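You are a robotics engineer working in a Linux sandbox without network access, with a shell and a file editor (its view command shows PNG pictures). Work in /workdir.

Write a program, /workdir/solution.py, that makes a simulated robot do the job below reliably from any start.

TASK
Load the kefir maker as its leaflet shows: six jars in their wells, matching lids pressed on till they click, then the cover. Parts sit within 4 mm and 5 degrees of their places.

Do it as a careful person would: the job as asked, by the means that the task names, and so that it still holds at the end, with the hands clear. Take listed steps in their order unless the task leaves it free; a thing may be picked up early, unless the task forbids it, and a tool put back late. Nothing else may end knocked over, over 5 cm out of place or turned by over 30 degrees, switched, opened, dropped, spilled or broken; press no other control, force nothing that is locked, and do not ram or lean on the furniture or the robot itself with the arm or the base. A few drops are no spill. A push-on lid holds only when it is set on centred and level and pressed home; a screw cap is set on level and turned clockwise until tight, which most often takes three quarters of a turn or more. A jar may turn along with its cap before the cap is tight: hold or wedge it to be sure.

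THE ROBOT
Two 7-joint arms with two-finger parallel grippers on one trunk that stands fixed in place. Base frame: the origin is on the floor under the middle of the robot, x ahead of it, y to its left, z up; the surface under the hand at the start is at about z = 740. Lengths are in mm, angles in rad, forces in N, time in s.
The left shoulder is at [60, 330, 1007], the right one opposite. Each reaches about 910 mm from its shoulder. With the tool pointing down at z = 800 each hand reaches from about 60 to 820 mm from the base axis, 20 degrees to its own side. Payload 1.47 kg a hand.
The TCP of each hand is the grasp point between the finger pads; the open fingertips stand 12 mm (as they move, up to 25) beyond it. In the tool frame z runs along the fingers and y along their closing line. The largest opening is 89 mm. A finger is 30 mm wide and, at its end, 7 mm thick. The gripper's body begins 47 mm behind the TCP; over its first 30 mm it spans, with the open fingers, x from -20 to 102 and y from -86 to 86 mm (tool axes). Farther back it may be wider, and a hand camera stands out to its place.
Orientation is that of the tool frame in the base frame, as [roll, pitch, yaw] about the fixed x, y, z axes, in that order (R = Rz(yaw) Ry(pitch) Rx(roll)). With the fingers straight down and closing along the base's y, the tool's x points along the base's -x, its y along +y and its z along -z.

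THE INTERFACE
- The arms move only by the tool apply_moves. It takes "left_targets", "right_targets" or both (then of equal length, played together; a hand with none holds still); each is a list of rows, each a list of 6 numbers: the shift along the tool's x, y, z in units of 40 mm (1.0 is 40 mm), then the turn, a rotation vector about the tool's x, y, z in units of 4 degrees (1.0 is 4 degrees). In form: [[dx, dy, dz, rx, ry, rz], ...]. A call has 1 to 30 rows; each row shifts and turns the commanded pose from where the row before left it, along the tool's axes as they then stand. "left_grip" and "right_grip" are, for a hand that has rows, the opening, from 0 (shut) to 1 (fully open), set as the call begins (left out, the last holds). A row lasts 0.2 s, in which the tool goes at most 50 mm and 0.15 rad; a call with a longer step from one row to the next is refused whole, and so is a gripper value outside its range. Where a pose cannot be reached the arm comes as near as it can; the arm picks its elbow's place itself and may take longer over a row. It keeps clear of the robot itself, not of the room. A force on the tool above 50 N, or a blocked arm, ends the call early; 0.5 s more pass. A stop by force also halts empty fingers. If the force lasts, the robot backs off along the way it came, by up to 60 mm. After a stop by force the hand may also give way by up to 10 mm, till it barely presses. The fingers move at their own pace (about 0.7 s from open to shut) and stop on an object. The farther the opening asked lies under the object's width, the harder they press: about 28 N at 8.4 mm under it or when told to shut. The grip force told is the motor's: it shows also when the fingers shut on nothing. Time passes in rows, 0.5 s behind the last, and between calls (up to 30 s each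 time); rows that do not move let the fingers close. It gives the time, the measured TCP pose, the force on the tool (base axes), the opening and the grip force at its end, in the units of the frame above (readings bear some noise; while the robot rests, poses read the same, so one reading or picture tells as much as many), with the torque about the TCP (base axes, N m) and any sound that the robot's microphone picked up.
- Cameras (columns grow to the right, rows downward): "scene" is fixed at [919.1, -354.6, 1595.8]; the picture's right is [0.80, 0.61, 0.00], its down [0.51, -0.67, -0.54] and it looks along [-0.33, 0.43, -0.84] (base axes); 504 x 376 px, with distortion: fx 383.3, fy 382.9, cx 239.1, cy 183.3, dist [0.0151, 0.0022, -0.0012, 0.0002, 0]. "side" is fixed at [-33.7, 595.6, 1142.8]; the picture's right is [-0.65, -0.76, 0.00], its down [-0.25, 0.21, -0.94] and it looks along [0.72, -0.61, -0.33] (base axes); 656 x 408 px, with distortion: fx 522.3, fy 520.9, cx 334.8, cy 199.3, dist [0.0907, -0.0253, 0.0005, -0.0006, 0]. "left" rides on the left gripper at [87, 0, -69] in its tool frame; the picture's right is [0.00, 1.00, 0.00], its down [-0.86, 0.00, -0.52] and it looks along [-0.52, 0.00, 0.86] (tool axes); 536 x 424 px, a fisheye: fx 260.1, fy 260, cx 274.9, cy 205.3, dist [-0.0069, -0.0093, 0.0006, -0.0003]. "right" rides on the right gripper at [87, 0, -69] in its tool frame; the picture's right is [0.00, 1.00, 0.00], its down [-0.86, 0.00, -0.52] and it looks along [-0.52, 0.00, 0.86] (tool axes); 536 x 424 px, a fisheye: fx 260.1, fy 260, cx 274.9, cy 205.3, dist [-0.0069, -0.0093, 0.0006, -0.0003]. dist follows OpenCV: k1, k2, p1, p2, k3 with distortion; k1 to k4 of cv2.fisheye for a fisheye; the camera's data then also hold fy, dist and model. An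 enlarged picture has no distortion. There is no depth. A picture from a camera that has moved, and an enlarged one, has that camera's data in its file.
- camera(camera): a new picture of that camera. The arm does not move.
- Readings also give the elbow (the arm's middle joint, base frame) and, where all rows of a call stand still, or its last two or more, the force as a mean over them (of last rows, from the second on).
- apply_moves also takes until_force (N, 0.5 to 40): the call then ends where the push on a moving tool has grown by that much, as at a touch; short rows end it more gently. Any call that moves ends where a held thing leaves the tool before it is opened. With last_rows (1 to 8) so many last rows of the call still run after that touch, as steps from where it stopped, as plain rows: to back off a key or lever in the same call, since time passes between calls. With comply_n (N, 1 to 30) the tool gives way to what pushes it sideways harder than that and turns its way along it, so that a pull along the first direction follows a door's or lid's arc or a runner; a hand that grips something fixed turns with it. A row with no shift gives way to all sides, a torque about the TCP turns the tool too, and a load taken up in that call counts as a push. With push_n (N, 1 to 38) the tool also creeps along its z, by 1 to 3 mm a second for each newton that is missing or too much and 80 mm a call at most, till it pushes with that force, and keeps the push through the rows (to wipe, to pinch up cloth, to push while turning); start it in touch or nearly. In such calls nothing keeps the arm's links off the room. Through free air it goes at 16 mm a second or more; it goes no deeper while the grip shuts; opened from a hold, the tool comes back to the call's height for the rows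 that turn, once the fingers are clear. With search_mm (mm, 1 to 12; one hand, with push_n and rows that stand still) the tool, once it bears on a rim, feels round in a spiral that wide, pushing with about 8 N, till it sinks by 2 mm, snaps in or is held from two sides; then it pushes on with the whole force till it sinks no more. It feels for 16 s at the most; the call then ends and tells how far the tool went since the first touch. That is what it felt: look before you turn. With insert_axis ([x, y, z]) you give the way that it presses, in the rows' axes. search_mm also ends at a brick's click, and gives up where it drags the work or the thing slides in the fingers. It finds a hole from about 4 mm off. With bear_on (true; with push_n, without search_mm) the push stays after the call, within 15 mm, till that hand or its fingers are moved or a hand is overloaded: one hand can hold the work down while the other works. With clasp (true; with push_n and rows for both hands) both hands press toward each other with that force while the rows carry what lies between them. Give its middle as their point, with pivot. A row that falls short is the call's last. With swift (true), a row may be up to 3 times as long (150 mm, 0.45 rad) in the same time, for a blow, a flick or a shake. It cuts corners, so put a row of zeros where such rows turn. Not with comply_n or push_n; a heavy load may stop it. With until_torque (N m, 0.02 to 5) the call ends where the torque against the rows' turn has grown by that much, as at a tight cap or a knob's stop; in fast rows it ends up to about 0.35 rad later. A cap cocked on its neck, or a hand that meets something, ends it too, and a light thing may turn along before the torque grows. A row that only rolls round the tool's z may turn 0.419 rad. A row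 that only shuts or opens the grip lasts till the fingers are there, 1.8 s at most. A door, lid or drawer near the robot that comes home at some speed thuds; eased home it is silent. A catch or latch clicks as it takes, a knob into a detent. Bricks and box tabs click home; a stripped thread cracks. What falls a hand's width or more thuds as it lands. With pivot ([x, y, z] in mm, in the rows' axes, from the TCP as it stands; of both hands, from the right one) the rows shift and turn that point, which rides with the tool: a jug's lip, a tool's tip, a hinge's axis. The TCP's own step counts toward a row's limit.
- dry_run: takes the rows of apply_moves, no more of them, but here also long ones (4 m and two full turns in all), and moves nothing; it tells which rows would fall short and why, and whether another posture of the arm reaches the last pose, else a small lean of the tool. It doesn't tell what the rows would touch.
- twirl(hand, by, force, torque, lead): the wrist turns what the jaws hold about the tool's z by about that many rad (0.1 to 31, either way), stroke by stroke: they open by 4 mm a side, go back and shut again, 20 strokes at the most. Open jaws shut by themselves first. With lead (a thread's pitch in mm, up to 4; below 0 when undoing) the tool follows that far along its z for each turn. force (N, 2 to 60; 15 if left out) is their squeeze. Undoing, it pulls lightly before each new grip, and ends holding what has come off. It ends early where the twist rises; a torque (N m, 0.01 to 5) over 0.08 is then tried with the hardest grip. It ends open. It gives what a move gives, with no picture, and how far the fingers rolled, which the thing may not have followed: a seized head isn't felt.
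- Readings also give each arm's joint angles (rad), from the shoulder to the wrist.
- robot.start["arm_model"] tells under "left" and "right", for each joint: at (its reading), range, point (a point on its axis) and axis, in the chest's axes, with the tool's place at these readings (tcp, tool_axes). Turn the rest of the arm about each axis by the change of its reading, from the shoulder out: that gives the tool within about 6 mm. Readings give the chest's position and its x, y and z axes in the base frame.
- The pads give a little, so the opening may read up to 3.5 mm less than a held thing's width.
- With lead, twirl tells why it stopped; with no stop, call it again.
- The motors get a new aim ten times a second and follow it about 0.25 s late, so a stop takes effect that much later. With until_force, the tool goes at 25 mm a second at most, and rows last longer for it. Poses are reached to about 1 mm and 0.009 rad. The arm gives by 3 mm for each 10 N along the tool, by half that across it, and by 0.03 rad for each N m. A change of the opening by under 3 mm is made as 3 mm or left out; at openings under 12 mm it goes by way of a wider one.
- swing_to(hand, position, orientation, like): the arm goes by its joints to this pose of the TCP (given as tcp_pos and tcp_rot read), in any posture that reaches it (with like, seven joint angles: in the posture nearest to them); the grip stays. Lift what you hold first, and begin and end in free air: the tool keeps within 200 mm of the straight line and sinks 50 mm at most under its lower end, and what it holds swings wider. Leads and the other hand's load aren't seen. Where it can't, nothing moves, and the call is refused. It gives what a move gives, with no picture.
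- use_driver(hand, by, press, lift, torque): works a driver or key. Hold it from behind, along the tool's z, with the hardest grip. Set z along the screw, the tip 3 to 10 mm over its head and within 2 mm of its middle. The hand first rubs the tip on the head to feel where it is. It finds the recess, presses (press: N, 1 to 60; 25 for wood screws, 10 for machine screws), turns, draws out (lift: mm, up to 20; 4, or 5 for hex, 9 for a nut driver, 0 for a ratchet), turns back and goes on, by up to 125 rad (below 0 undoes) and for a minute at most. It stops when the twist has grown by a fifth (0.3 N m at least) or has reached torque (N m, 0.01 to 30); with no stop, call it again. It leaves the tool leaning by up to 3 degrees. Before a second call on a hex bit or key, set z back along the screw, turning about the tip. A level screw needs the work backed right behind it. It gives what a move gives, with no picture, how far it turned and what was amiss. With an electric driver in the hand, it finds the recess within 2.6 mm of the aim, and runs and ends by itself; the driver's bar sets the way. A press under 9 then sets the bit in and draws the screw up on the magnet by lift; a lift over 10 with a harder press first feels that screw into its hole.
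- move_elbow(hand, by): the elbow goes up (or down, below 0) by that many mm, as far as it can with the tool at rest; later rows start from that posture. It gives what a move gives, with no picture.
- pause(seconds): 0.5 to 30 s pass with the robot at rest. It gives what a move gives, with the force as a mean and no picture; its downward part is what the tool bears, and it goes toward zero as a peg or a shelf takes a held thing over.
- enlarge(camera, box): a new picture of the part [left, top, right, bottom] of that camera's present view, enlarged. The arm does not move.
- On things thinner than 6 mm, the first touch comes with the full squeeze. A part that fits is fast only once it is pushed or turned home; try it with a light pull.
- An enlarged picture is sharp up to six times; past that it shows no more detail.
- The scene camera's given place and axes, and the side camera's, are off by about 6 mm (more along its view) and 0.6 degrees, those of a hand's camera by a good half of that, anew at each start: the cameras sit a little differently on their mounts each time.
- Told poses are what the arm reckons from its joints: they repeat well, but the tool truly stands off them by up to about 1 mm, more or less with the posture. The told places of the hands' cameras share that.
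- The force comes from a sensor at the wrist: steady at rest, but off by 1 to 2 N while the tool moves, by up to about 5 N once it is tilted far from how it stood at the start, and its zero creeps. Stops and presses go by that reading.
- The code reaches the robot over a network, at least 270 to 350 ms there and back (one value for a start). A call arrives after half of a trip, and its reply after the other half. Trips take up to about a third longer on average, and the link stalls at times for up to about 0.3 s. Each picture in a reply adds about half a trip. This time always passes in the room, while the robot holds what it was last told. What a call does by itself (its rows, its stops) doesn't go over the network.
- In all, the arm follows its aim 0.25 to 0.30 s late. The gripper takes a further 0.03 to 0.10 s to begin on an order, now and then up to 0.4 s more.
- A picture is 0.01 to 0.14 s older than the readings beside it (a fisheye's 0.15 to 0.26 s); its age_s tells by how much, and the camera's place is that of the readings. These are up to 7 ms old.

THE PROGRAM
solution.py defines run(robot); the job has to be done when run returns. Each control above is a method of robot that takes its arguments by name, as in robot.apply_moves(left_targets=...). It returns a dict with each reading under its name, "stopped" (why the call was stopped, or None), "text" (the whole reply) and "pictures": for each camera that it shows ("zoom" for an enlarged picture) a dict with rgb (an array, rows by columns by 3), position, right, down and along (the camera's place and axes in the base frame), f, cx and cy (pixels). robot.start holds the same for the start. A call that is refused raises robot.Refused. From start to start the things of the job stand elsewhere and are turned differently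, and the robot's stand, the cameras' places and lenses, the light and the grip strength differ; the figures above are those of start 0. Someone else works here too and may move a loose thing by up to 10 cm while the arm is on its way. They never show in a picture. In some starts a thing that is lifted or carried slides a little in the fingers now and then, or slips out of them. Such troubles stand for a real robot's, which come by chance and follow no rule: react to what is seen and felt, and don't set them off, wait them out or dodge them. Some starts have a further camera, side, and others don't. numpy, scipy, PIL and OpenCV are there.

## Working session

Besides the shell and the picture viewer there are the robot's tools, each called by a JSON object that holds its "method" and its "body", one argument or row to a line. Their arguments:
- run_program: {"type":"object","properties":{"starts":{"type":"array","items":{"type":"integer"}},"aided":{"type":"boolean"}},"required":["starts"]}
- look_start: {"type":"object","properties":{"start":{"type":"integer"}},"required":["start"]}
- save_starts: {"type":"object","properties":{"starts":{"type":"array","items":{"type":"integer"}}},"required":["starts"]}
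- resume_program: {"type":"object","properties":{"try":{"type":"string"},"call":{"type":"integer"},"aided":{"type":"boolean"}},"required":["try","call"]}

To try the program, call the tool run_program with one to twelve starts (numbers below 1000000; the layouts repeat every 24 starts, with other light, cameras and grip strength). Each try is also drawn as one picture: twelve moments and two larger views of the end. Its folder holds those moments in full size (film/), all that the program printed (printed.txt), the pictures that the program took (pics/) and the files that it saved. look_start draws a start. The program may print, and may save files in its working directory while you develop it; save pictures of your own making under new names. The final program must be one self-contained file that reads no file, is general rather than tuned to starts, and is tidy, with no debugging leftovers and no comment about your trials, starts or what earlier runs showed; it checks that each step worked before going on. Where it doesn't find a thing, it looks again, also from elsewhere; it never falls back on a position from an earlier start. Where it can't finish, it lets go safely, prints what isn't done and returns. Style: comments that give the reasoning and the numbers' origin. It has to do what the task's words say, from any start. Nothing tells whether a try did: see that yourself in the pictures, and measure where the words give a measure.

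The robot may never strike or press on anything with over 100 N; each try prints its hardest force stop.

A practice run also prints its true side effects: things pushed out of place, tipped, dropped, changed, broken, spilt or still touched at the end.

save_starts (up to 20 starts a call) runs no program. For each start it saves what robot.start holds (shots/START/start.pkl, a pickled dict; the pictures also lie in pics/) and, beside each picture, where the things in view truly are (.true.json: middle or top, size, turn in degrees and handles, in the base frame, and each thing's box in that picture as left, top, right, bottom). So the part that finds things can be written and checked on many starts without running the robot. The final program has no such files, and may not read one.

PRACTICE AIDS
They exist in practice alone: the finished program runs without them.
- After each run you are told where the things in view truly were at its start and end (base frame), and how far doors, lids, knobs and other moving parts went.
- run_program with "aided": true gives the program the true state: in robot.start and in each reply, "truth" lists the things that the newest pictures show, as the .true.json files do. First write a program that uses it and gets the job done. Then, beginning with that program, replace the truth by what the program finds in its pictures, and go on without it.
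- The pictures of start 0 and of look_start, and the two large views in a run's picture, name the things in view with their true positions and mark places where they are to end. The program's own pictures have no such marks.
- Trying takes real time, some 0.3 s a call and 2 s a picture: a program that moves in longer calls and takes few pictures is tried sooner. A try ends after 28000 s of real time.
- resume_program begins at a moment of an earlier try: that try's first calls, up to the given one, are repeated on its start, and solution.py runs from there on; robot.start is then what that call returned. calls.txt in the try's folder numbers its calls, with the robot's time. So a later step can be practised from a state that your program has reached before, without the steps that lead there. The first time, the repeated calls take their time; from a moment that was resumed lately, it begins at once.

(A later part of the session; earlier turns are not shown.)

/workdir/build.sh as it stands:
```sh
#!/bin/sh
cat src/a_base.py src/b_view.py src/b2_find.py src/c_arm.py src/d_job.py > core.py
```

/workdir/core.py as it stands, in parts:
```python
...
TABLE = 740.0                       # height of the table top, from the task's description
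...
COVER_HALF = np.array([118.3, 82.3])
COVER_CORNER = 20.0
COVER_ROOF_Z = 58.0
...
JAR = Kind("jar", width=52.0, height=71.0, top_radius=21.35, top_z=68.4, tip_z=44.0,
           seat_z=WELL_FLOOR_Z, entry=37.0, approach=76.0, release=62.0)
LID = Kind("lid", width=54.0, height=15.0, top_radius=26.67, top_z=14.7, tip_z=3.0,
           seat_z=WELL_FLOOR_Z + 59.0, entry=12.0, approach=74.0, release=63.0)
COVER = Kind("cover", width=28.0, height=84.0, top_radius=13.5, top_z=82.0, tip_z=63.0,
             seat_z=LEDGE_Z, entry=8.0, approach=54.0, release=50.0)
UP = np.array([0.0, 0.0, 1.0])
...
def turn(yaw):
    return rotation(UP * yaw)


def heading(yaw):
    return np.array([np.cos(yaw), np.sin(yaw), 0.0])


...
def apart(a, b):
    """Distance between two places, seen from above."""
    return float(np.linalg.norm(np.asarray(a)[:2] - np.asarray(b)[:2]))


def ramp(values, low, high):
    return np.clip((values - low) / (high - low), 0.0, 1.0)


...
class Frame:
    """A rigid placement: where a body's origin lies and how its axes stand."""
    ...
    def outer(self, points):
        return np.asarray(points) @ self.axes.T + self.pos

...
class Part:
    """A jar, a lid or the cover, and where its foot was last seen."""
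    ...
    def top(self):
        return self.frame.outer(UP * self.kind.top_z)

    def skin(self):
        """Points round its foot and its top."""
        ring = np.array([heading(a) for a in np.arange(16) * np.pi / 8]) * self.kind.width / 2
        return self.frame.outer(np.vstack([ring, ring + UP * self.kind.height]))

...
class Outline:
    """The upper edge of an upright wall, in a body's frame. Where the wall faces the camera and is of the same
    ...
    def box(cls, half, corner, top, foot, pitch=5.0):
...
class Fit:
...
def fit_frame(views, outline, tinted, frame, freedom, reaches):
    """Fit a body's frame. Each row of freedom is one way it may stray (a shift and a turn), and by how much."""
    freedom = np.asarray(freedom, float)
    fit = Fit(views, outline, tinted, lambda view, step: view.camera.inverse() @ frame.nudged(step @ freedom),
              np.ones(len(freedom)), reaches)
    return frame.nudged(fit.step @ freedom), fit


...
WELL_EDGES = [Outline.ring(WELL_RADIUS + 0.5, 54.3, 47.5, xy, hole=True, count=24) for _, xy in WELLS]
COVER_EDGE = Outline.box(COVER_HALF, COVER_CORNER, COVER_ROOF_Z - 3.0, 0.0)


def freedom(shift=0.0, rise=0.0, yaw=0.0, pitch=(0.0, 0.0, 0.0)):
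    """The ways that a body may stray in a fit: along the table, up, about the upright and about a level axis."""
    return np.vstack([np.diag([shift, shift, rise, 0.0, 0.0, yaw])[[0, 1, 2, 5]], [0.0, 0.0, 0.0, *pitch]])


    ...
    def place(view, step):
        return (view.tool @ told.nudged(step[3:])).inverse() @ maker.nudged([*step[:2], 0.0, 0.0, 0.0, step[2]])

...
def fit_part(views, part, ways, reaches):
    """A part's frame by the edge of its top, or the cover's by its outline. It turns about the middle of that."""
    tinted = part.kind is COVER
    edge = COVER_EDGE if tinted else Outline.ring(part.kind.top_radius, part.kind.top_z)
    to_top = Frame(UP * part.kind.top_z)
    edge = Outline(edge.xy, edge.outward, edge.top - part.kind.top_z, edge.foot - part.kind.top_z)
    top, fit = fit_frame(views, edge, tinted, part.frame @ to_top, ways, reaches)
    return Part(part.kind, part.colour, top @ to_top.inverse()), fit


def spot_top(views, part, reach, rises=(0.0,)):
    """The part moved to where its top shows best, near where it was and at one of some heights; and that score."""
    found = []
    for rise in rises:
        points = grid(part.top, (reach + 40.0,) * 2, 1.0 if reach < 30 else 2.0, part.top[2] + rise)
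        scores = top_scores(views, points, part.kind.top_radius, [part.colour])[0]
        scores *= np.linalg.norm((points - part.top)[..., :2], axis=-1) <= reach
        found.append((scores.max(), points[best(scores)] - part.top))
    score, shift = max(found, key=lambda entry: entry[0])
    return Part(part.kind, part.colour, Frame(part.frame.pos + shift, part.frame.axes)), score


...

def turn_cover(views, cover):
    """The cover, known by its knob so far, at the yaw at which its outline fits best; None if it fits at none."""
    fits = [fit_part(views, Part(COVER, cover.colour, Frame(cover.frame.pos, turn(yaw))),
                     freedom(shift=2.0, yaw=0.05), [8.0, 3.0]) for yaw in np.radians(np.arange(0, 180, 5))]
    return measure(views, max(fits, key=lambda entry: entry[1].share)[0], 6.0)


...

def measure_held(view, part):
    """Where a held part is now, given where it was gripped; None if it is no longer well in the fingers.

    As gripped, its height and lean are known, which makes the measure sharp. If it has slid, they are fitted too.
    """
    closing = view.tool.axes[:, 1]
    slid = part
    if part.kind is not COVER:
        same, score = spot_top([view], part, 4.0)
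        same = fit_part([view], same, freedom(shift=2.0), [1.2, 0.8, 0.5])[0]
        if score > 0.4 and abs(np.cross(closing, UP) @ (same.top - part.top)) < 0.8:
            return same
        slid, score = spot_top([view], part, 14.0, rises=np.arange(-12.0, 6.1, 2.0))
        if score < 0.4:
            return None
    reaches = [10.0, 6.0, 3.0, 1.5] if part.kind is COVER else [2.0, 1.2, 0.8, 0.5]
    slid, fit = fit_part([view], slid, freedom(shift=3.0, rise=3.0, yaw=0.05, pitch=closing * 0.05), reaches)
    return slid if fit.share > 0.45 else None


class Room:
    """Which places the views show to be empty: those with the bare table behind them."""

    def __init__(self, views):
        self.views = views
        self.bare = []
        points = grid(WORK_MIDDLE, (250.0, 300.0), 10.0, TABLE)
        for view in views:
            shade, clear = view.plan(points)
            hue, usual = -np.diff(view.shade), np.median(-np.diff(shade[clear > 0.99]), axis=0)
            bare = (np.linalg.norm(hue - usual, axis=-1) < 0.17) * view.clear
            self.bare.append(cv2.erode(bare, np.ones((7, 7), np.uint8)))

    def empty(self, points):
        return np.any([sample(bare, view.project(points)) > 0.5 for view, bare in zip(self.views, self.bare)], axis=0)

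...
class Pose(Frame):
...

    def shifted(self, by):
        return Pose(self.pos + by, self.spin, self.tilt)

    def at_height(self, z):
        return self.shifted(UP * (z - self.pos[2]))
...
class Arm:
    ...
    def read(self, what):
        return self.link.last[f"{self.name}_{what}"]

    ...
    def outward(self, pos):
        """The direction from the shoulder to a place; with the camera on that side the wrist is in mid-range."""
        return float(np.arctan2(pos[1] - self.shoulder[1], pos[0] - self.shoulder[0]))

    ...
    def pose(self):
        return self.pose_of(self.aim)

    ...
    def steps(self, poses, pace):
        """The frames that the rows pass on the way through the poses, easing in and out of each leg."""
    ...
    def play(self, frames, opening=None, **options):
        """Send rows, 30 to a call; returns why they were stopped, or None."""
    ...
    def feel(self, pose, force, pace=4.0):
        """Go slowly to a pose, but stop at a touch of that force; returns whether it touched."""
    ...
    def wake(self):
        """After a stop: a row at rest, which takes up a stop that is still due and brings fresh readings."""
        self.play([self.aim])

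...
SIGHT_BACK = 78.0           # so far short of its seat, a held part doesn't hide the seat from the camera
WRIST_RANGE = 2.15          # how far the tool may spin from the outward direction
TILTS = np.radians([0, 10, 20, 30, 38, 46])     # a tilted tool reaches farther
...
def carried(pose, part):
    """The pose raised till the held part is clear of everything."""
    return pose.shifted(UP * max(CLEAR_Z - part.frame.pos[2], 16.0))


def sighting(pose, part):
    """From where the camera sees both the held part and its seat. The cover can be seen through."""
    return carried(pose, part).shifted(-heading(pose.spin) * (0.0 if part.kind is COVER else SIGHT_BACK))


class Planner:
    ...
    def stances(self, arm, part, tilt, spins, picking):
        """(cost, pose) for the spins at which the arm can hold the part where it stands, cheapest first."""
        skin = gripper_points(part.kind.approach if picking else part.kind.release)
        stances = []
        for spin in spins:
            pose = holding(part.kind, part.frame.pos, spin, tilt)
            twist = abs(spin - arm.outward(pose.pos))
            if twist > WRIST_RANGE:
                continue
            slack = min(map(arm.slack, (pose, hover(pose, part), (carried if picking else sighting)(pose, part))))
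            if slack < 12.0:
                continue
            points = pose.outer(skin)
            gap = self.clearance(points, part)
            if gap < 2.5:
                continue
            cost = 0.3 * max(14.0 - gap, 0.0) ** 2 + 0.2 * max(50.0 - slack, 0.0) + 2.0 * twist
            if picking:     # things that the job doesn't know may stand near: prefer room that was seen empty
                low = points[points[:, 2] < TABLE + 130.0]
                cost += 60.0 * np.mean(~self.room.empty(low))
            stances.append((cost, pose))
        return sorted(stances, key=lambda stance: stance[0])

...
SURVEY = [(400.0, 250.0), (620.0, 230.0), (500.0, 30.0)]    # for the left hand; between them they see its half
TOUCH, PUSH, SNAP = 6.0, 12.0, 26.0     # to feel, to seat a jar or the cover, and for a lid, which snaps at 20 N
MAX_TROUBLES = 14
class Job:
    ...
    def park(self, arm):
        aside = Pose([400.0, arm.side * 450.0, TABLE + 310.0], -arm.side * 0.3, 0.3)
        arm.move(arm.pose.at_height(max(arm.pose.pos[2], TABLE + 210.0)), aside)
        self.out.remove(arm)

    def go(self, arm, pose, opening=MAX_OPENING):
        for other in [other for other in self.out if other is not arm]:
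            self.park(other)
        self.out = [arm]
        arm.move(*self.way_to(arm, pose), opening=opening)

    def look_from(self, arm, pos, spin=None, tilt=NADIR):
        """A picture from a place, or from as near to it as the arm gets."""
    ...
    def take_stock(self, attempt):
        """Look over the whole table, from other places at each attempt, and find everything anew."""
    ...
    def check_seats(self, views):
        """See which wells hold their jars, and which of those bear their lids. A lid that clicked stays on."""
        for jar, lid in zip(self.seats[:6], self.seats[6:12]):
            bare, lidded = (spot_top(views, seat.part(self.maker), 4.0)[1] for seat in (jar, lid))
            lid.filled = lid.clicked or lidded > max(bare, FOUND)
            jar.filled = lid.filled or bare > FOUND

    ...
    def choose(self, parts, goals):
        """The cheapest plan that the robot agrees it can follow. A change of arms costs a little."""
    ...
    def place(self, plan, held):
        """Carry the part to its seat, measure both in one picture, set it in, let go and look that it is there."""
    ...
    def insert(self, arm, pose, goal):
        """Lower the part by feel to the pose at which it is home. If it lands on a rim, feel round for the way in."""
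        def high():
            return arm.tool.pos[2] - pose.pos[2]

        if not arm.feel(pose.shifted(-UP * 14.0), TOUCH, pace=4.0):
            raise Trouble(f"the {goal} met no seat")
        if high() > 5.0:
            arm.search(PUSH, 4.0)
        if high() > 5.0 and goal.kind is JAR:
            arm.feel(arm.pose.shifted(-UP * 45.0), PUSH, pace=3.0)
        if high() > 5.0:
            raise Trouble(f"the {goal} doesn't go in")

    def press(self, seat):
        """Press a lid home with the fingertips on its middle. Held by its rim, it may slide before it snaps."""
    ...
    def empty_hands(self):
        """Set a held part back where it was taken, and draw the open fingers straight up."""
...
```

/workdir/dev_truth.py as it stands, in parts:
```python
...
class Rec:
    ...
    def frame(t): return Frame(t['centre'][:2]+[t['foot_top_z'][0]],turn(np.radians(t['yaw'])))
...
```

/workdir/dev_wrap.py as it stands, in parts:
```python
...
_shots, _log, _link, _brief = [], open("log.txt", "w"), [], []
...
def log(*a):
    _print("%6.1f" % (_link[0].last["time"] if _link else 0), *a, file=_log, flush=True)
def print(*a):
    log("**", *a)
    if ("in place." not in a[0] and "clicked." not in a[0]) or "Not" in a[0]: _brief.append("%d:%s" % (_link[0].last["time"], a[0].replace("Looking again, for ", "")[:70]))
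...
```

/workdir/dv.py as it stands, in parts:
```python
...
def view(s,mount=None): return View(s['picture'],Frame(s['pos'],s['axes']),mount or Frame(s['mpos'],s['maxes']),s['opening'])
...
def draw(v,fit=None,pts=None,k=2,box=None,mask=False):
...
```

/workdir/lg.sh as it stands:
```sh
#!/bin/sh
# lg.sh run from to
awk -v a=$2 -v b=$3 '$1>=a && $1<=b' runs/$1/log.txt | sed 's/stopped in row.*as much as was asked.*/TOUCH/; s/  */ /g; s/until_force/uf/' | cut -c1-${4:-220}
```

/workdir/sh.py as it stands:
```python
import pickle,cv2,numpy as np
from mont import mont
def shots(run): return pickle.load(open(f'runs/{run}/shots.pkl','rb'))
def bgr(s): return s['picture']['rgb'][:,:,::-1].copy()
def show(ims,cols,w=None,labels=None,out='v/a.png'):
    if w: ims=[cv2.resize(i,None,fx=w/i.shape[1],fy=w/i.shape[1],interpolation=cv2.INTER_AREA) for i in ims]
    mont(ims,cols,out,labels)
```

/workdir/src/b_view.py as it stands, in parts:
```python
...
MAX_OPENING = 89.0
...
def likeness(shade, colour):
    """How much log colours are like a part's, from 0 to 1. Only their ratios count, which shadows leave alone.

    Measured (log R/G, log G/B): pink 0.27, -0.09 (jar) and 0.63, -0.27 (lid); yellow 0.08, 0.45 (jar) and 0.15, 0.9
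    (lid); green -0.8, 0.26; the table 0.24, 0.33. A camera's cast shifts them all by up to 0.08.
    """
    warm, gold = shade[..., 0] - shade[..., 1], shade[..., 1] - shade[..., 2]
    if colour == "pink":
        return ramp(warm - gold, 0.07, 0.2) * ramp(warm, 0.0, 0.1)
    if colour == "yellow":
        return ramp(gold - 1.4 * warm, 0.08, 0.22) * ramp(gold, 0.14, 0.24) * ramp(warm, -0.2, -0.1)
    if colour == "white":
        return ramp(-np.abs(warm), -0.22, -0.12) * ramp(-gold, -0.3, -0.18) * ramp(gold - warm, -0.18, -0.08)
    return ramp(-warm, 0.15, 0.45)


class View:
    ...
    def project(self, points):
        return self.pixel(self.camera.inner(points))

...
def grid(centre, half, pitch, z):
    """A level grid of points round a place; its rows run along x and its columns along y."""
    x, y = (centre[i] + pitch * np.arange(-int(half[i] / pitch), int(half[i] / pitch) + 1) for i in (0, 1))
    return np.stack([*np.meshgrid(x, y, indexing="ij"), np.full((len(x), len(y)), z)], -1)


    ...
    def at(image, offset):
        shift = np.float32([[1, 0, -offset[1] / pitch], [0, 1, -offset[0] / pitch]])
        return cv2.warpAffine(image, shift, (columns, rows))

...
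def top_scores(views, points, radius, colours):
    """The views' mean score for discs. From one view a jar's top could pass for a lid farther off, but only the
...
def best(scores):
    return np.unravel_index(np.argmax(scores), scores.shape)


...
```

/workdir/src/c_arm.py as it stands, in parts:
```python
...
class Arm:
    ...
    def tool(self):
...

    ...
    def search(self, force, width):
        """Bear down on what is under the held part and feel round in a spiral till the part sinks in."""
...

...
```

View /workdir/v/a.png

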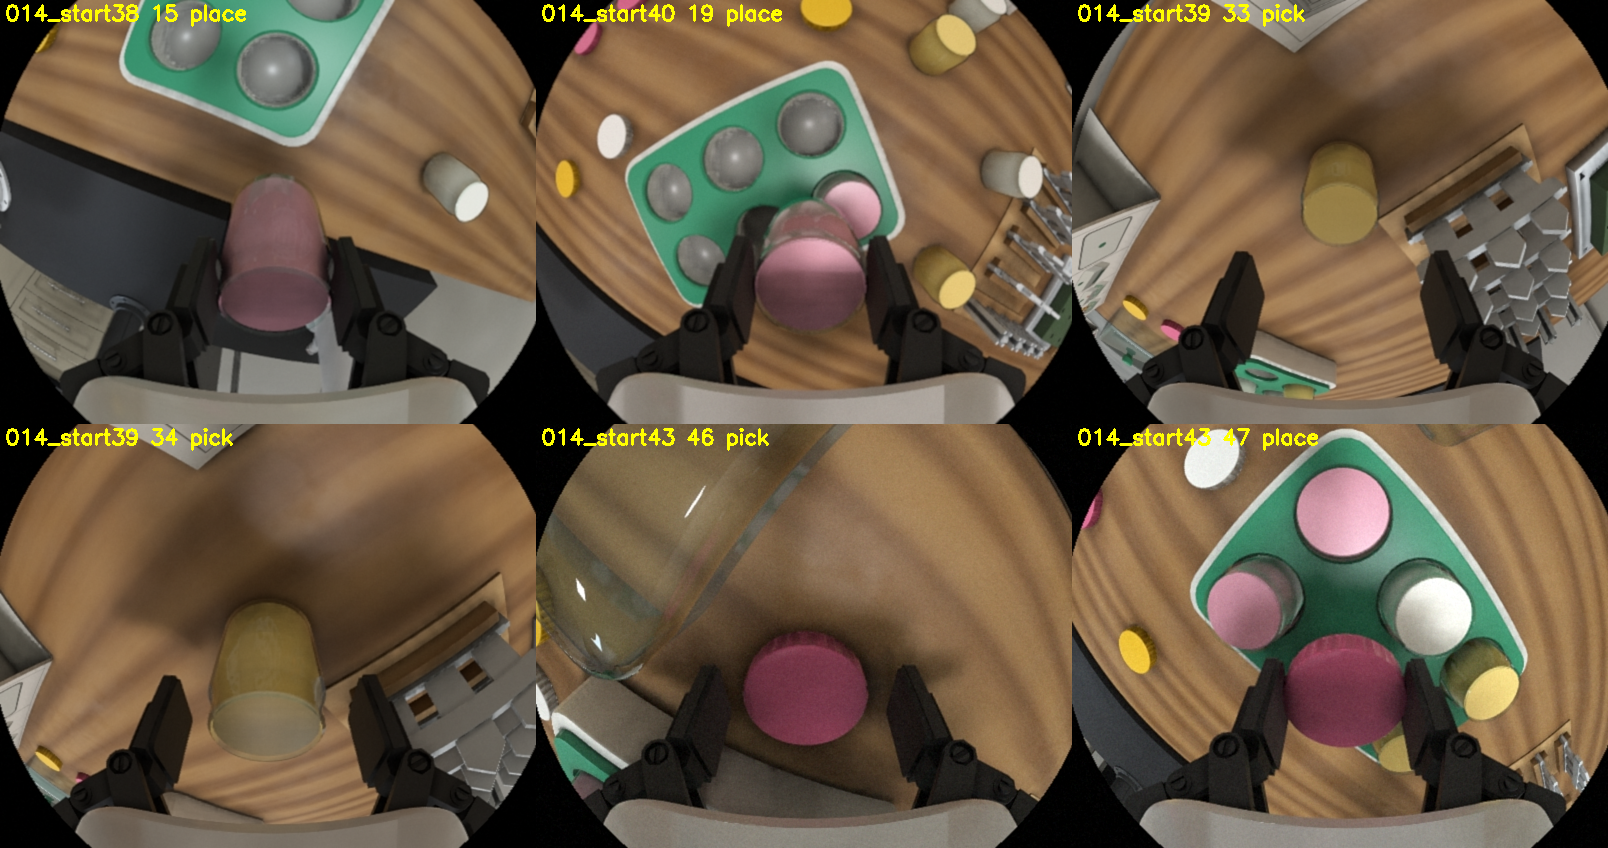

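```bash
cd /workdir; ./lg.sh 014_start41 345 400 | grep -v "shot\|uf" | cut -c1-200; ./lg.sh 014_start40 290 345 | grep "choose\|\*\*";  ./lg.sh 014_start39 580 640 | grep "choose\|\*\*"; tail -5 runs/014_start41/calls.txt | cut -c1-300; grep -n dry runs/014_start41/calls.txt | head -30 | cut -c1-200
```

```text
 346.2 measure_held [white lid[ 385.3 -133.7 847.8]] => white lid[ 385.7 -133.1 847.8]
 346.2 fit_maker [F[ 440.9 -115.2 740. ]/-177.1, 6.00] => F[ 439.9 -115.3 740.3]/-177.1
 346.2 measure [white jar[438.1 -79.4 758.3], 4.00] => white jar[437.7 -78.4 758.3]
 346.2 sight [white lid[439.1 -79.2 817. ], white lid[ 385.7 -133.1 847.8]] => white lid[437.7 -78.4 817.3]
 350.2 insert P[436.2 -80.1 843.3]/45/10
 352.3 inserted [0.4 0.1 1. ]
 355.6 measure [white lid[437.7 -78.4 817.3], 6.00] => white lid[437.9 -78.8 817.3]
 355.6 ** The white lid is in place.
 363.4 ** The white lid clicked.
 363.4 ** Looking again, for no hand can bring a white lid to its place.
 393.6 spot_maker [] => F[ 440. -116. 740.]/3.0
 393.6 fit_maker [F[ 439.9 -115.3 740. ]/-177.1, 10.00] => F[ 439.7 -114.7 740.1]/-176.8
 393.6 measure [cover[729.8 186.1 740. ], 6.00] => cover[729.8 186.1 740. ]
 393.6 find_parts [F[ 439.7 -114.7 740.1]/-176.8] => [white lid[584. 318. 740.], yellow lid[574. 62. 740.], cover[729.8 186.1 740. ], yellow lid[462. 182. 740.]]
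 393.6 choose => plan 21 left white lid[584. 318. 740.] P[584. 318. 765.2]/-75/0 -> white lid[ 441.6 -150.6 817.1] P[ 441.6 -150.6 842.3]/-45/0
 307.3 ** The yellow jar is in place.
 307.3 ** Looking again, for no hand can bring a pink lid to its place.
 338.2 choose => plan 16 left pink lid[524. 244. 740.] P[524. 244. 765.2]/-7/0 -> pink lid[ 535. -135.6 817. ] P[ 535. -135.6 842.2]/7/0
 590.9 ** The yellow lid is in place.
 600.5 ** The yellow lid clicked.
 600.5 ** Looking again, for no hand can bring a cover to its place.
 633.2 choose => plan 11 left cover[736.8 290.2 740. ] P[736.8 290.2 827.8]/-38/0 -> cover[537.9 6.2 786.8] P[537.9 6.2 874.6]/-25/0
265 528.5 s apply_moves
266 528.7 s camera
267 530.0 s apply_moves
268 534.6 s apply_moves
269 535.9 s apply_moves
33:33 86.6 s dry_run
47:47 113.5 s dry_run
61:61 141.7 s dry_run
75:75 168.7 s dry_run
89:89 198.0 s dry_run
103:103 226.0 s dry_run
117:117 253.5 s dry_run
118:118 253.8 s dry_run
132:132 281.6 s dry_run
136:136 290.0 s dry_run
137:137 290.3 s dry_run
151:151 319.1 s dry_run
155:155 329.1 s dry_run
156:156 329.4 s dry_run
157:157 329.7 s dry_run
172:172 356.3 s dry_run
176:176 364.0 s dry_run
177:177 364.3 s dry_run
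178:178 364.7 s dry_run
179:179 365.0 s dry_run
180:180 365.3 s dry_run
181:181 365.6 s dry_run
182:182 365.9 s dry_run
183:183 366.3 s dry_run
199:199 397.9 s dry_run
213:213 426.7 s dry_run
217:217 435.0 s dry_run
231:231 462.1 s dry_run
235:235 469.4 s dry_run
249:249 496.4 s dry_run
```

```bash
cd /workdir; for r in 38 39 40 41 42 43; do echo $r; grep -h "26.0}\|36.0}\|inserted" runs/014_start$r/log.txt | sed 's/stopped in row.*as much as was asked.*/T/; s/  */ /g; s/until_force/uf/' | awk '/inserted/{printf "%s ", substr($0,index($0,"["))} /uf/{printf "\n   %s", $0} END{print ""}' | cut -c1-170 | tail -n +1 | head -3; done; grep -h "26.0}\|36.0}" runs/014_start*/log.txt | grep -c snap;  grep -h "26.0}\|36.0}" runs/014_start*/log.txt | grep -vc snap
```

```text
38
[-2.7 -4.5 -1.3] [ 0.9 0.4 -0.6] [ 0.9 1. -0.5] [ 0.4 0.4 -0.4] [ 1.2 0.8 -0.2] [ 0.5 0.5 -0.8] [2.1 0.8 1.1] 
    344.9 l {'uf': 26.0} [334.1 -29.2 856.4] F [-0.8, 1.2, 1.6] op 16.0 0.0 snap T[-0.4 -0.3 1.3] 
    382.2 l {'uf': 26.0} [ 328.9 -102.9 856.5] F [0.2, 0.3, 0.7] op 16.0 0.0 snap T[-0.1 -0.2 0.7] 
39
[0.8 0.9 0.6] [ 0.7 0.4 -0.1] [-0.6 0.4 -0.1] [-0.5 0.3 -0.4] [-0.7 1.1 -0.6] [ 0.2 -0.3 0.1] [0.1 0.3 1.1] 
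    409.6 r {'uf': 26.0} [562.9 83.2 857.3] F [0.0, 0.0, 0.4] op 16.0 0.0 snap T[ 1.5 -0.8 1.2] 
    447.2 r {'uf': 26.0} [491.5 71.3 857.5] F [0.3, 0.1, 0.6] op 15.7 0.1 snap T[0.8 0.2 0.7] 
40
[-1.1 -0.2 -1.2] [-4.6 -6.3 -1. ] [ 0.1 0.5 -1.4] [-0.5 0.5 -1.2] [-0.2 0.5 -0.7] [ 0.1 0.7 -0.6] [ 1.5 -1. 1.1] 
    376.1 l {'uf': 26.0} [ 537. -138. 857.5] F [-0.3, 0.2, 1.4] op 15.7 0.1 snap T[-1.9 0.6 1.3] 
    411.6 l {'uf': 26.0} [ 487.5 -192.6 857.3] F [0.0, 1.0, 1.3] op 15.7 0.0 snap T[ 0.4 -0.2 1. ] 
41
[ 0.9 -0.5 -0.1] [1.6 0.2 0.3] [ 1.4 -0.2 -0.3] [ 1.2 -1.1 -0.3] [ 2.2 -0.9 -0.6] [ 1.4 -0.9 -0.4] [1.1 1.4 0.8] 
    287.5 r {'uf': 26.0} [512.2 -73.7 857.4] F [0.0, -0.2, 1.1] op 16.4 0.1 snap T[ 1. -0.4 1.4] 
    325.9 r {'uf': 26.0} [ 516. -147.9 857.4] F [0.6, -0.4, 2.3] op 15.2 0.0 snap T[0.4 0.1 1. ] 
42
[ 0.4 -0.2 0. ] [ 0.5 -0.4 -0.4] [ 0.6 -0.2 -0.7] [ 0.4 0.3 -0.9] [1. 0.3 0.1] [ 0.6 0.1 -0.5] [ 1.8 -0.4 1.1] 
    294.0 r {'uf': 26.0} [588.2 -38. 857. ] F [-0.1, -0.2, 0.3] op 15.9 0.1 snap T[1.3 0.9 0.7] 
    329.5 r {'uf': 26.0} [515.7 -36. 857. ] F [0.4, 0.5, 1.6] op 15.9 0.5 snap T[-0.3 -0.6 1.2] 
43
[ 0.6 -0.5 0.1] [0.4 0.8 0.6] [ 0.7 -0.3 0.3] [-0.6 0.2 -0.3] [-1. -1.2 -0. ] [ 1.6 -0.9 0.3] [ 0.2 -0.8 1.2] 
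    419.9 l {'uf': 26.0} [487.1 54.9 857.4] F [-0.5, 0.3, 1.5] op 16.3 0.1 snap T[ 0.2 -0.9 1.1] 
    455.5 l {'uf': 26.0} [558.4 61.7 857.2] F [-1.1, 0.8, 2.9] op 16.3 0.0 snap T[-3.8 3. 2.5] 
36
0
```

```bash
cd /workdir; cat > e1.py <<'E'
from dv import *
import glob,re
KIND={'jar':JAR,'lid':LID,'cover':COVER}
def cases(tag_re, runs):
    """(run, shot, part before, reach/None, result) from the logs"""
    for run in runs:
        S=shots(run); last=None
        for line in open(f'runs/{run}/log.txt'):
            m=re.match(r'\s*[\d.]+ shot (\d+) (\w+)',line)
            if m: last=int(m[1]); first=True; continue
            m=re.match(tag_re,line)
            if m and last is not None:
                name=m[1].split(); kind=KIND[name[-1]]; colour=name[0] if kind is not COVER else 'green'
                yield run,last,S[last],Part(kind,colour,Frame([float(x) for x in m[2].split()])),line
def true_of(s,part):
    key={'jar':'kefir jar','lid':'lid','cover':'cover'}[part.kind.name]
    T=[t for t in s['truth'] if t['name'].endswith(key)]
    if not T: return None
    c=part.frame.pos+UP*part.kind.height/2
    return min(T,key=lambda t:np.linalg.norm(np.array(t['centre'])-c))
RUNS=['013_start36','013_start37']+[f'014_start{i}' for i in range(38,44)]
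if __name__=='__main__':
    import core
    rows=[]
    for run,i,s,part,line in cases(r'\s*[\d.]+ measure \[([a-z ]+)\[([^\]]+)\], 5.00',RUNS):
        if part.kind is COVER: continue
        v=view(s); a,sa=spot_top([v],part,5.0)
        lk=core.likeness; core.likeness=lambda sh,c:np.ones(sh.shape[:-1],np.float32)
        b,sb=spot_top([v],part,5.0)
        off=[spot_top([v],Part(part.kind,part.colour,Frame(part.frame.pos+d*heading(k))),5.0)[1] for d in (12,20,60) for k in (0,2,4)]
        core.likeness=lk
        rows.append((str(part),sa,sb,max(off[:3]),max(off[3:6]),max(off[6:]),apart(a.top,b.top)))
    for name in sorted({r[0] for r in rows}):
        R=np.array([r[1:] for r in rows if r[0]==name]); print(name,len(R),'colour min/med',R[:,0].min().round(2),np.median(R[:,0]).round(2),'edge min/med',R[:,1].min().round(2),np.median(R[:,1]).round(2),'off max',R[:,2:5].max(0),'diff',R[:,5].max())
E
python3 e1.py
```

```text
pink jar 16 colour min/med 0.78 0.89 edge min/med 0.78 0.89 off max [0.43 0.34 0.31] diff 0.0
pink lid 16 colour min/med 0.98 1.0 edge min/med 0.98 1.0 off max [0.44 0.32 0.3 ] diff 0.0
white jar 16 colour min/med 0.76 0.86 edge min/med 0.76 0.86 off max [0.31 0.32 0.29] diff 0.0
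white lid 13 colour min/med 1.0 1.0 edge min/med 1.0 1.0 off max [0.33 0.31 0.31] diff 0.0
yellow jar 19 colour min/med 0.02 0.71 edge min/med 0.53 0.71 off max [0.38 0.34 0.41] diff 5.656854249492381
yellow lid 12 colour min/med 0.92 0.98 edge min/med 0.92 0.98 off max [0.47 0.29 0.21] diff 0.0
```

```bash
cd /workdir; cat > e2.py <<'E'
from e1 import *
ims=[];lab=[]
C=list(cases(r'\s*[\d.]+ measure_held \[([a-z ]+)\[([^\]]+)\]',RUNS))
pick=[]
for run,i,s,part,line in C:
    v=view(s); t=true_of(s,part); tilt=np.degrees(np.arcsin(v.tool.axes[2,0]))
    res=re.search(r'=> [a-z ]+\[([^\]]+)\]',line); r=np.array([float(x) for x in res[1].split()]) if res else None
    d=np.array(t['centre'])-part.frame.pos-UP*part.kind.height/2
    if abs(d[2])>1.2 or t['tilt'] or np.linalg.norm(r-part.frame.pos)>1.2 or part.kind is COVER: print(run,i,part,'tilt %.0f'%tilt,'true-exp',d,t['tilt'],'meas-exp',r-part.frame.pos,line.split(']')[-1].strip())
    pick.append((part.kind.name,part.colour,round(tilt),run,i,v,part))
seen=set()
for k,c,tl,run,i,v,part in pick:
    key=(k,c,tl>=20)
    if key in seen or k=='cover': continue
    seen.add(key)
    ring=lambda r,z: part.frame.outer([heading(a)*r+UP*z for a in np.arange(24)*np.pi/12])
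    pts=np.vstack([ring(part.kind.top_radius,part.kind.top_z),ring(27 if k=='lid' else 24,0 if k=='lid' else 2)])
    ims.append(draw(v,pts=pts,k=2,box=(v.project(part.frame.pos+UP*part.kind.height/2),100))); lab.append(f'{c} {k} {tl}')
show(ims,4,labels=lab)
E
python3 e2.py
```

```text
013_start37 39 pink lid tilt 20 true-exp [-0.2 -0.2  4. ] 2 meas-exp [0.8 0.8 6.1] lean 3.2
014_start38 15 pink jar tilt 0 true-exp [-1.1  0.1  0.2] 0 meas-exp [-2.6 -1.  -0.9] 
014_start38 41 yellow jar tilt 38 true-exp [ 0.3 -0.8  1.7] 0 meas-exp [ 0.2 -0.5  0. ] 
014_start38 69 cover tilt 10 true-exp [ 0.5 -1.  -0.2] 0 meas-exp [ 1.8  0.9 -2.2] lean 1.7
014_start39 71 yellow lid tilt -0 true-exp [0.3 0.2 0.2] 1 meas-exp [ 0.4 -0.8  0. ] 
014_start39 85 cover tilt -0 true-exp [ 2.3 -1.1 -1.5] 1 meas-exp [ 1.3 -0.6 -1.6] lean 0.8
014_start40 75 cover tilt 10 true-exp [-0.1  0.7  0. ] 0 meas-exp [ 0.  -0.1  0.2] 
014_start41 19 pink jar tilt 20 true-exp [-0.4 -0.1  0.2] 1 meas-exp [-0.1  0.2  0. ] lean 0.6
014_start41 31 yellow jar tilt -0 true-exp [-0.6 -0.8  0.5] 0 meas-exp [-1.2 -0.5 -0.3] 
014_start41 69 cover tilt 10 true-exp [ 0.3 -0.2  0. ] 1 meas-exp [-3.  -1.4  2.2] lean 1.1
014_start42 63 cover tilt 10 true-exp [ 1.6 -1.1 -0.4] 0 meas-exp [ 0.2 -0.3  0. ] 
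014_start43 23 white jar tilt 10 true-exp [ 0.4  0.2 -3.7] 1 meas-exp [ 0.9  0.9 -3. ] 
014_start43 47 pink lid tilt 10 true-exp [ 0.5 -0.6  1.9] 1 meas-exp [3.6 4.1 6.2] lean 3.6
014_start43 80 cover tilt 10 true-exp [ 1.2  0.  -5.9] 1 meas-exp [ 0.1 -1.5 -6.1] lean 0.8
```

View /workdir/v/a.png

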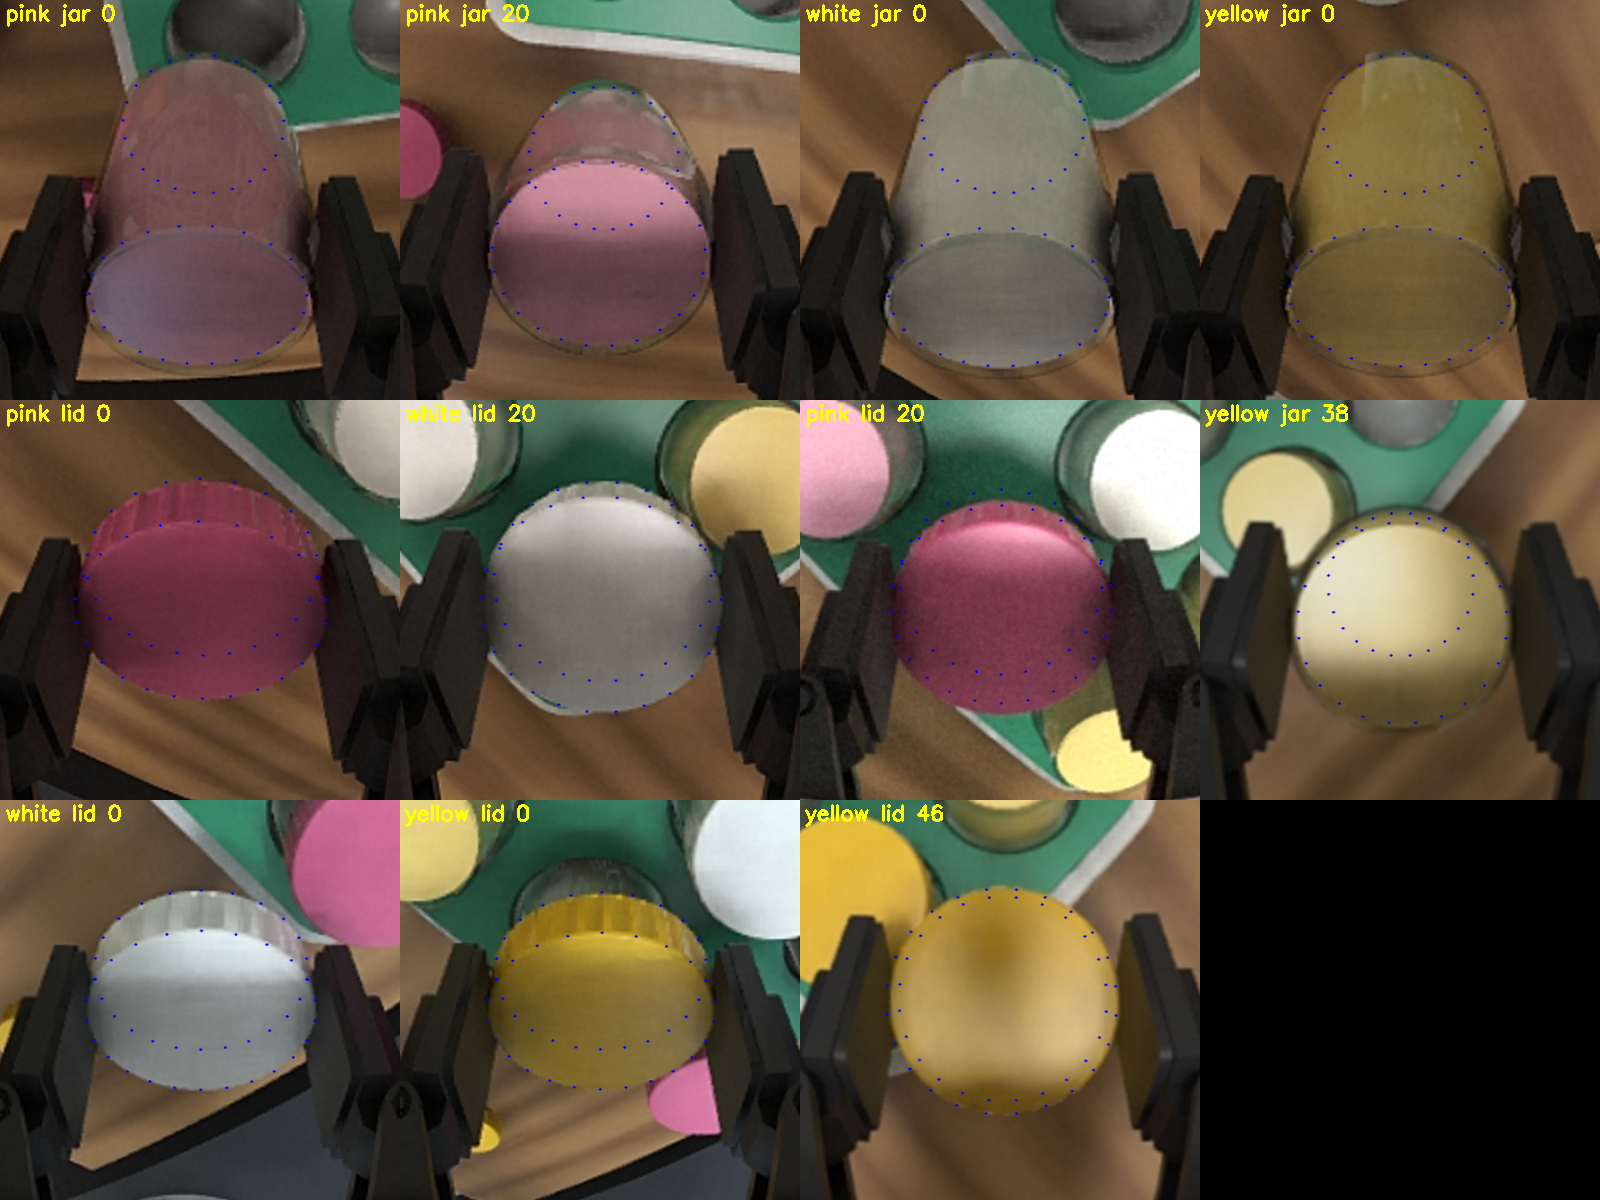

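```bash
cd /workdir; cat > ed.py <<'E'
def sub(f,a,b):
    f='src/'+f if not f.startswith('dev') else f
    s=open(f).read(); assert s.count(a)==1,(f,a,s.count(a)); open(f,'w').write(s.replace(a,b))
def between(f,a,b,new):
    f='src/'+f if not f.startswith('dev') else f
    s=open(f).read(); i=s.index(a); j=s.index(b,i+1) if b else len(s); open(f,'w').write(s[:i]+new+s[j:])
E
python3 - <<'E'
from ed import *
between('b2_find.py','def measure_held','class Room','''def measure_held(view, part):
    """Where a held part is now, given where it was gripped; None if it is no longer well in the fingers.

    One picture tells little about depth. But a part that slides does so up or down, and hardly leans: so it is
    tried at several heights, and let stray little otherwise. (Along the closing line the camera's own error shows.)
    """
    closing = view.tool.axes[:, 1]
    ways = [[*way, 0.0, 0.0, 0.0] for way in (closing, 0.3 * np.cross(closing, UP), 2.0 * UP)]
    ways += [[0.0, 0.0, 0.0, *axis] for axis in (0.012 * closing, 0.03 * UP)]
    reaches = [6.0, 3.0, 1.5] if part.kind is COVER else [2.0, 1.2, 0.8, 0.5]
    fits = [fit_part([view], part.shifted(UP * rise), ways, reaches) for rise in np.arange(-12.0, 9.1, 3.0)]
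    held, fit = max(fits, key=lambda entry: entry[1].share - 0.01 * abs(entry[0].top[2] - part.top[2]))
    return held if fit.share > 0.4 else None


''')
sub('a_base.py','''    def skin(self):''','''    def shifted(self, by):
        return Part(self.kind, self.colour, Frame(self.frame.pos + by, self.frame.axes))

    def skin(self):''')
sub('b2_find.py','''COVER_EDGE = Outline.box(COVER_HALF, COVER_CORNER, COVER_ROOF_Z - 3.0, 0.0)
''','''EDGES = {JAR: Outline.ring(JAR.top_radius, JAR.top_z),
         LID: Outline.ring(LID.top_radius, LID.top_z) + Outline.ring(LID.top_radius + 0.2, LID.top_z, 0.3),
         COVER: Outline.box(COVER_HALF, COVER_CORNER, COVER_ROOF_Z - 3.0, 0.0)}
''')
sub('b2_find.py','''    tinted = part.kind is COVER
    edge = COVER_EDGE if tinted else Outline.ring(part.kind.top_radius, part.kind.top_z)
    to_top = Frame(UP * part.kind.top_z)
''','''    edge, to_top = EDGES[part.kind], Frame(UP * part.kind.top_z)
''')
sub('b2_find.py','fit_frame(views, edge, tinted, part.frame @ to_top','fit_frame(views, edge, part.kind is COVER, part.frame @ to_top')
E
sh build.sh; cat > e3.py <<'E'
from e1 import *
import core
C=list(cases(r'\s*[\d.]+ measure_held \[([a-z ]+)\[([^\]]+)\]',RUNS))
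fp=core.fit_part; sh_=[]
def fp2(*a):
    r=fp(*a); sh_.append(r[1].share); return r
core.fit_part=fp2
E={}
for run,i,s,part,line in C:
    v=view(s); t=true_of(s,part); tilt=np.degrees(np.arcsin(v.tool.axes[2,0]))
    if part.kind is COVER: part.frame.axes=turn(np.radians(t['yaw']))
    sh_.clear(); r=measure_held(v,part)
    d=np.array(t['centre'])-part.frame.pos-UP*part.kind.height/2
    if r is None: print(run,i,part,'NONE',max(sh_)); continue
    m=r.frame.pos-part.frame.pos; y=v.tool.axes[:,1]; x=np.cross(y,UP)
    E.setdefault(part.kind.name,[]).append([m@x,m@y,m[2],np.degrees(r.frame.lean),(m-d)@x,(m-d)@y,(m-d)[2],max(sh_)])
    if abs(d[2])>1.2 or np.linalg.norm(m)>1.5 or r.frame.lean>0.02 or max(sh_)<.6: print(run,i,part,'tilt %.0f'%tilt,'true-exp',d,t['tilt'],'meas-exp',m,'lean %.1f share %.2f'%(np.degrees(r.frame.lean),max(sh_)))
for k,e in E.items(): e=np.array(e); print(k,len(e),'mean',e.mean(0),'sd',e.std(0),'min share',e[:,-1].min())
E
python3 e3.py
```

```text
013_start36 38 yellow jar tilt 0 true-exp [ 0.1  0.5 -0.4] 0 meas-exp [ 0.18 -0.57  3.1 ] lean 0.4 share 0.74
013_start37 39 pink lid tilt 20 true-exp [-0.2 -0.2  4. ] 2 meas-exp [-0.21 -0.28  4.49] lean 0.4 share 0.61
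014_start38 41 yellow jar tilt 38 true-exp [ 0.3 -0.8  1.7] 0 meas-exp [ 0.23 -0.39  1.72] lean 0.0 share 0.76
014_start38 69 cover tilt 10 true-exp [ 0.5 -1.  -0.2] 0 meas-exp [ 1.69  0.61 -2.51] lean 1.1 share 0.87
014_start39 85 cover tilt -0 true-exp [ 2.3 -1.1 -1.5] 1 meas-exp [ 1.63  0.36 -1.7 ] lean 0.5 share 0.81
014_start41 69 cover tilt 10 true-exp [ 0.3 -0.2  0. ] 1 meas-exp [-2.47 -0.88  1.24] lean 0.5 share 0.74
014_start43 23 white jar tilt 10 true-exp [ 0.4  0.2 -3.7] 1 meas-exp [ 0.15 -0.08 -3.75] lean 0.0 share 0.82
014_start43 47 pink lid tilt 10 true-exp [ 0.5 -0.6  1.9] 1 meas-exp [ 0.01 -0.35  1.76] lean 0.1 share 0.89
014_start43 80 cover tilt 10 true-exp [ 1.2  0.  -5.9] 1 meas-exp [ 0.43 -1.36 -6.57] lean 0.1 share 0.78
jar 48 mean [ 0.01  0.19  0.19  0.23 -0.09  0.08  0.19  0.84] sd [0.29 0.28 0.79 0.16 0.73 0.51 0.71 0.09] min share 0.6747807532804896
lid 41 mean [ 0.01  0.15  0.15  0.22  0.36  0.21 -0.    0.92] sd [0.18 0.27 0.76 0.16 0.48 0.55 0.38 0.07] min share 0.6072294628625938
cover 6 mean [-0.36  0.24 -1.57  0.37  0.8   0.48 -0.24  0.81] sd [0.8  1.29 2.55 0.36 0.93 1.3  1.09 0.04] min share 0.7373698218880146
```

```bash
cd /workdir; python3 - <<'E'
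from ed import *
sub('b_view.py','''    return ramp(-warm, 0.15, 0.45)
''','''    if colour == "green":
        return ramp(-warm, 0.15, 0.45)
    return np.ones_like(warm)
''')
between('b2_find.py','def spot_top','def turn_cover','''def spot_top(views, part, reach, colour):
    """The part moved to where its top shows best, near where it was; and that score."""
    points = grid(part.top, (reach + 40.0,) * 2, 1.0, part.top[2])
    scores = top_scores(views, points, part.kind.top_radius, [colour])[0]
    scores *= np.linalg.norm(points - part.top, axis=-1) <= reach
    return part.shifted(points[best(scores)] - part.top), scores.max()


def measure(views, part, reach):
    """An upright part anew, if it is still within reach of where it was; else None.

    It goes by edges alone, for colours pale in the gripper's shadow.
    """
    if part.kind is COVER:
        part, fit = fit_part(views, part, freedom(shift=reach, yaw=0.05), [reach, 5.0, 3.0, 1.5])
        return part if fit.share > 0.5 else None
    part, score = spot_top(views, part, reach, "any")
    return fit_part(views, part, freedom(shift=2.0), [1.5, 1.0, 0.7])[0] if score > 0.45 else None


''')
f='d_job.py'
sub(f,"spot_top(views, seat.part(self.maker), 4.0)[1]","spot_top(views, seat.part(self.maker), 4.0, seat.colour)[1]")
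sub(f,'''    def go(self, arm, pose, opening=MAX_OPENING):
        for other in [other for other in self.out if other is not arm]:
            self.park(other)
        self.out = [arm]
''','''    def make_way(self, arm):
        for other in [other for other in self.out if other is not arm]:
            self.park(other)

    def go(self, arm, pose, opening=MAX_OPENING):
        self.make_way(arm)
        self.out = [arm]
''')
sub(f,'''[:10]:
            way =''','''[:12]:
            self.make_way(plan.arm)
            way =''')
sub(f,'''        if high() > 5.0:
            arm.search(PUSH, 4.0)
        if high() > 5.0 and goal.kind is JAR:
            arm.feel(arm.pose.shifted(-UP * 45.0), PUSH, pace=3.0)
        if high() > 5.0:
''','''        if high() > 5.0:
            arm.feel(pose.shifted(-UP * 25.0), PUSH, pace=3.0)
        if high() > 5.0:
            arm.search(PUSH, 3.0)
        if high() > 5.0:
''')
sub(f,"6.0, 12.0, 26.0 ","6.0, 14.0, 26.0 ")
sub(f,'''            if picking:     # things''','''            if not picking:
                cost += 0.3 * max(NEAR_X - sighting(pose, part).pos[0], 0.0)
            if picking:     # things''')
sub(f,'''WRIST_RANGE =''','''NEAR_X = 320.0              # the table ends not far behind this, so nothing is to be carried nearer
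WRIST_RANGE =''')
E
sh build.sh
cat > dev_drop.py <<'E'

# ---- data: drop parts on purpose
MODE = "@MODE@"
rng = np.random.default_rng(int(abs(sum(_robot_seed))) if False else None)
NAME = {"pink": "cherry", "white": "plain", "yellow": "apricot"}
_cases = []
def _work(self):
    self.take_stock(0)
    skipped = []
    for seat in list(self.seats):
        if seat.kind is LID and not self.seats[[id(s) for s in self.seats].index(id(seat)) - 6].filled: continue
        if seat.kind is COVER and MODE != "cover": continue
        drop = {"jar": seat.kind is JAR and rng.random() < 0.75, "lid": seat.kind is LID and rng.random() < 0.85, "cover": seat.kind is COVER}[MODE]
        for attempt in range(4 if MODE != "cover" else 8):
            try:
                parts = [p for p in self.loose if (p.kind, p.colour) == (seat.kind, seat.colour)]
                if not parts: break
                plan = self.choose(parts, [seat.part(self.maker)]); arm = plan.arm
                held = self.pick(plan); self.loose.remove(plan.part)
                if not drop or attempt == 3 and MODE != "cover":
                    self.place(plan, held); seat.filled = True
                    if seat.kind is LID: self.press(seat)
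                    break
                frames = arm.steps([carried(plan.grasp, plan.part), sighting(plan.drop, plan.goal)], 30.0)
                k = int(rng.integers(4, len(frames) + 1))
                arm.play(frames[:k]); at = arm.tool.pos; self.in_hand = None
                arm.play((frames[k:] + frames[-1:] * 3)[:3], 89.0); arm.wake()
                self.look_from(arm, np.array([at[0] - 60, at[1], TABLE + 260.0]))
                key = {"jar": NAME.get(seat.colour, "") + " kefir jar", "lid": "kefir jar lid", "cover": "kefir maker cover"}[seat.kind.name]
                known = [p.frame.pos + UP * p.kind.height / 2 for p in self.loose + self.seated] + skipped
                T = [t for t in _shots[-1]["truth"] if t["name"] == key and min([np.linalg.norm(np.array(t["centre"]) - p) for p in known] + [99]) > 6]
                t = min(T, key=lambda t: apart(t["centre"], at)) if T else None
                log("DROP", seat.colour, seat.kind.name, k, len(frames), at, t and (t["centre"], t["tilt"], t["foot_top_z"]))
                _brief.append("%s %s" % (seat.kind.name, t and (t["tilt"], t["foot_top_z"][0] - 740)))
                if t and t["tilt"] < 2 and t["foot_top_z"][0] < 742:
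                    self.loose.append(Part(seat.kind, seat.colour, Frame(t["centre"][:2] + [TABLE], turn(np.radians(t["yaw"])))))
                    continue
                first = len(_shots) - 1
                for a in sorted(self.arms, key=lambda a: a is not arm):
                    for x, y in SURVEY: self.look_from(a, np.array([x, a.side * y, TABLE + 300.0]), spin=0.0)
                if t:
                    c = np.array(t["centre"]); skipped.append(c)
                    a = self.arms[0] if c[1] > 0 else self.arms[1]
                    for spin, tilt in ((-1.6, 0.0), (0.0, 0.0), (1.6, 0.0), (0.0, 0.5)):
                        self.look_from(a, np.array([c[0], c[1], TABLE + 190.0]) - heading(a.outward(c)) * 100 * (tilt > 0), a.outward(c) + spin, tilt)
                _cases.append(dict(kind=seat.kind.name, colour=seat.colour, at=at, truth=t, shots=(first, len(_shots)), maker=(self.maker.pos, self.maker.axes),
                                   known=[(p.kind.name, p.colour, p.frame.pos, p.frame.axes) for p in self.loose + self.seated], others=[s for s in skipped[:-1]]))
                pickle.dump(_cases, open("cases.pkl", "wb"))
                break
            except Trouble as e:
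                log("trouble", e)
                try: self.empty_hands()
                except Trouble: pass
                break
Job.work = _work
E
sed -i 's/^rng = .*/rng = np.random.default_rng()/' dev_drop.py
(cat core.py dev_wrap.py; sed 's/@MODE@/jar/' dev_drop.py) > solution.py; python3 -c "import solution"; rm -f log.txt
```

```text
(no output)
```

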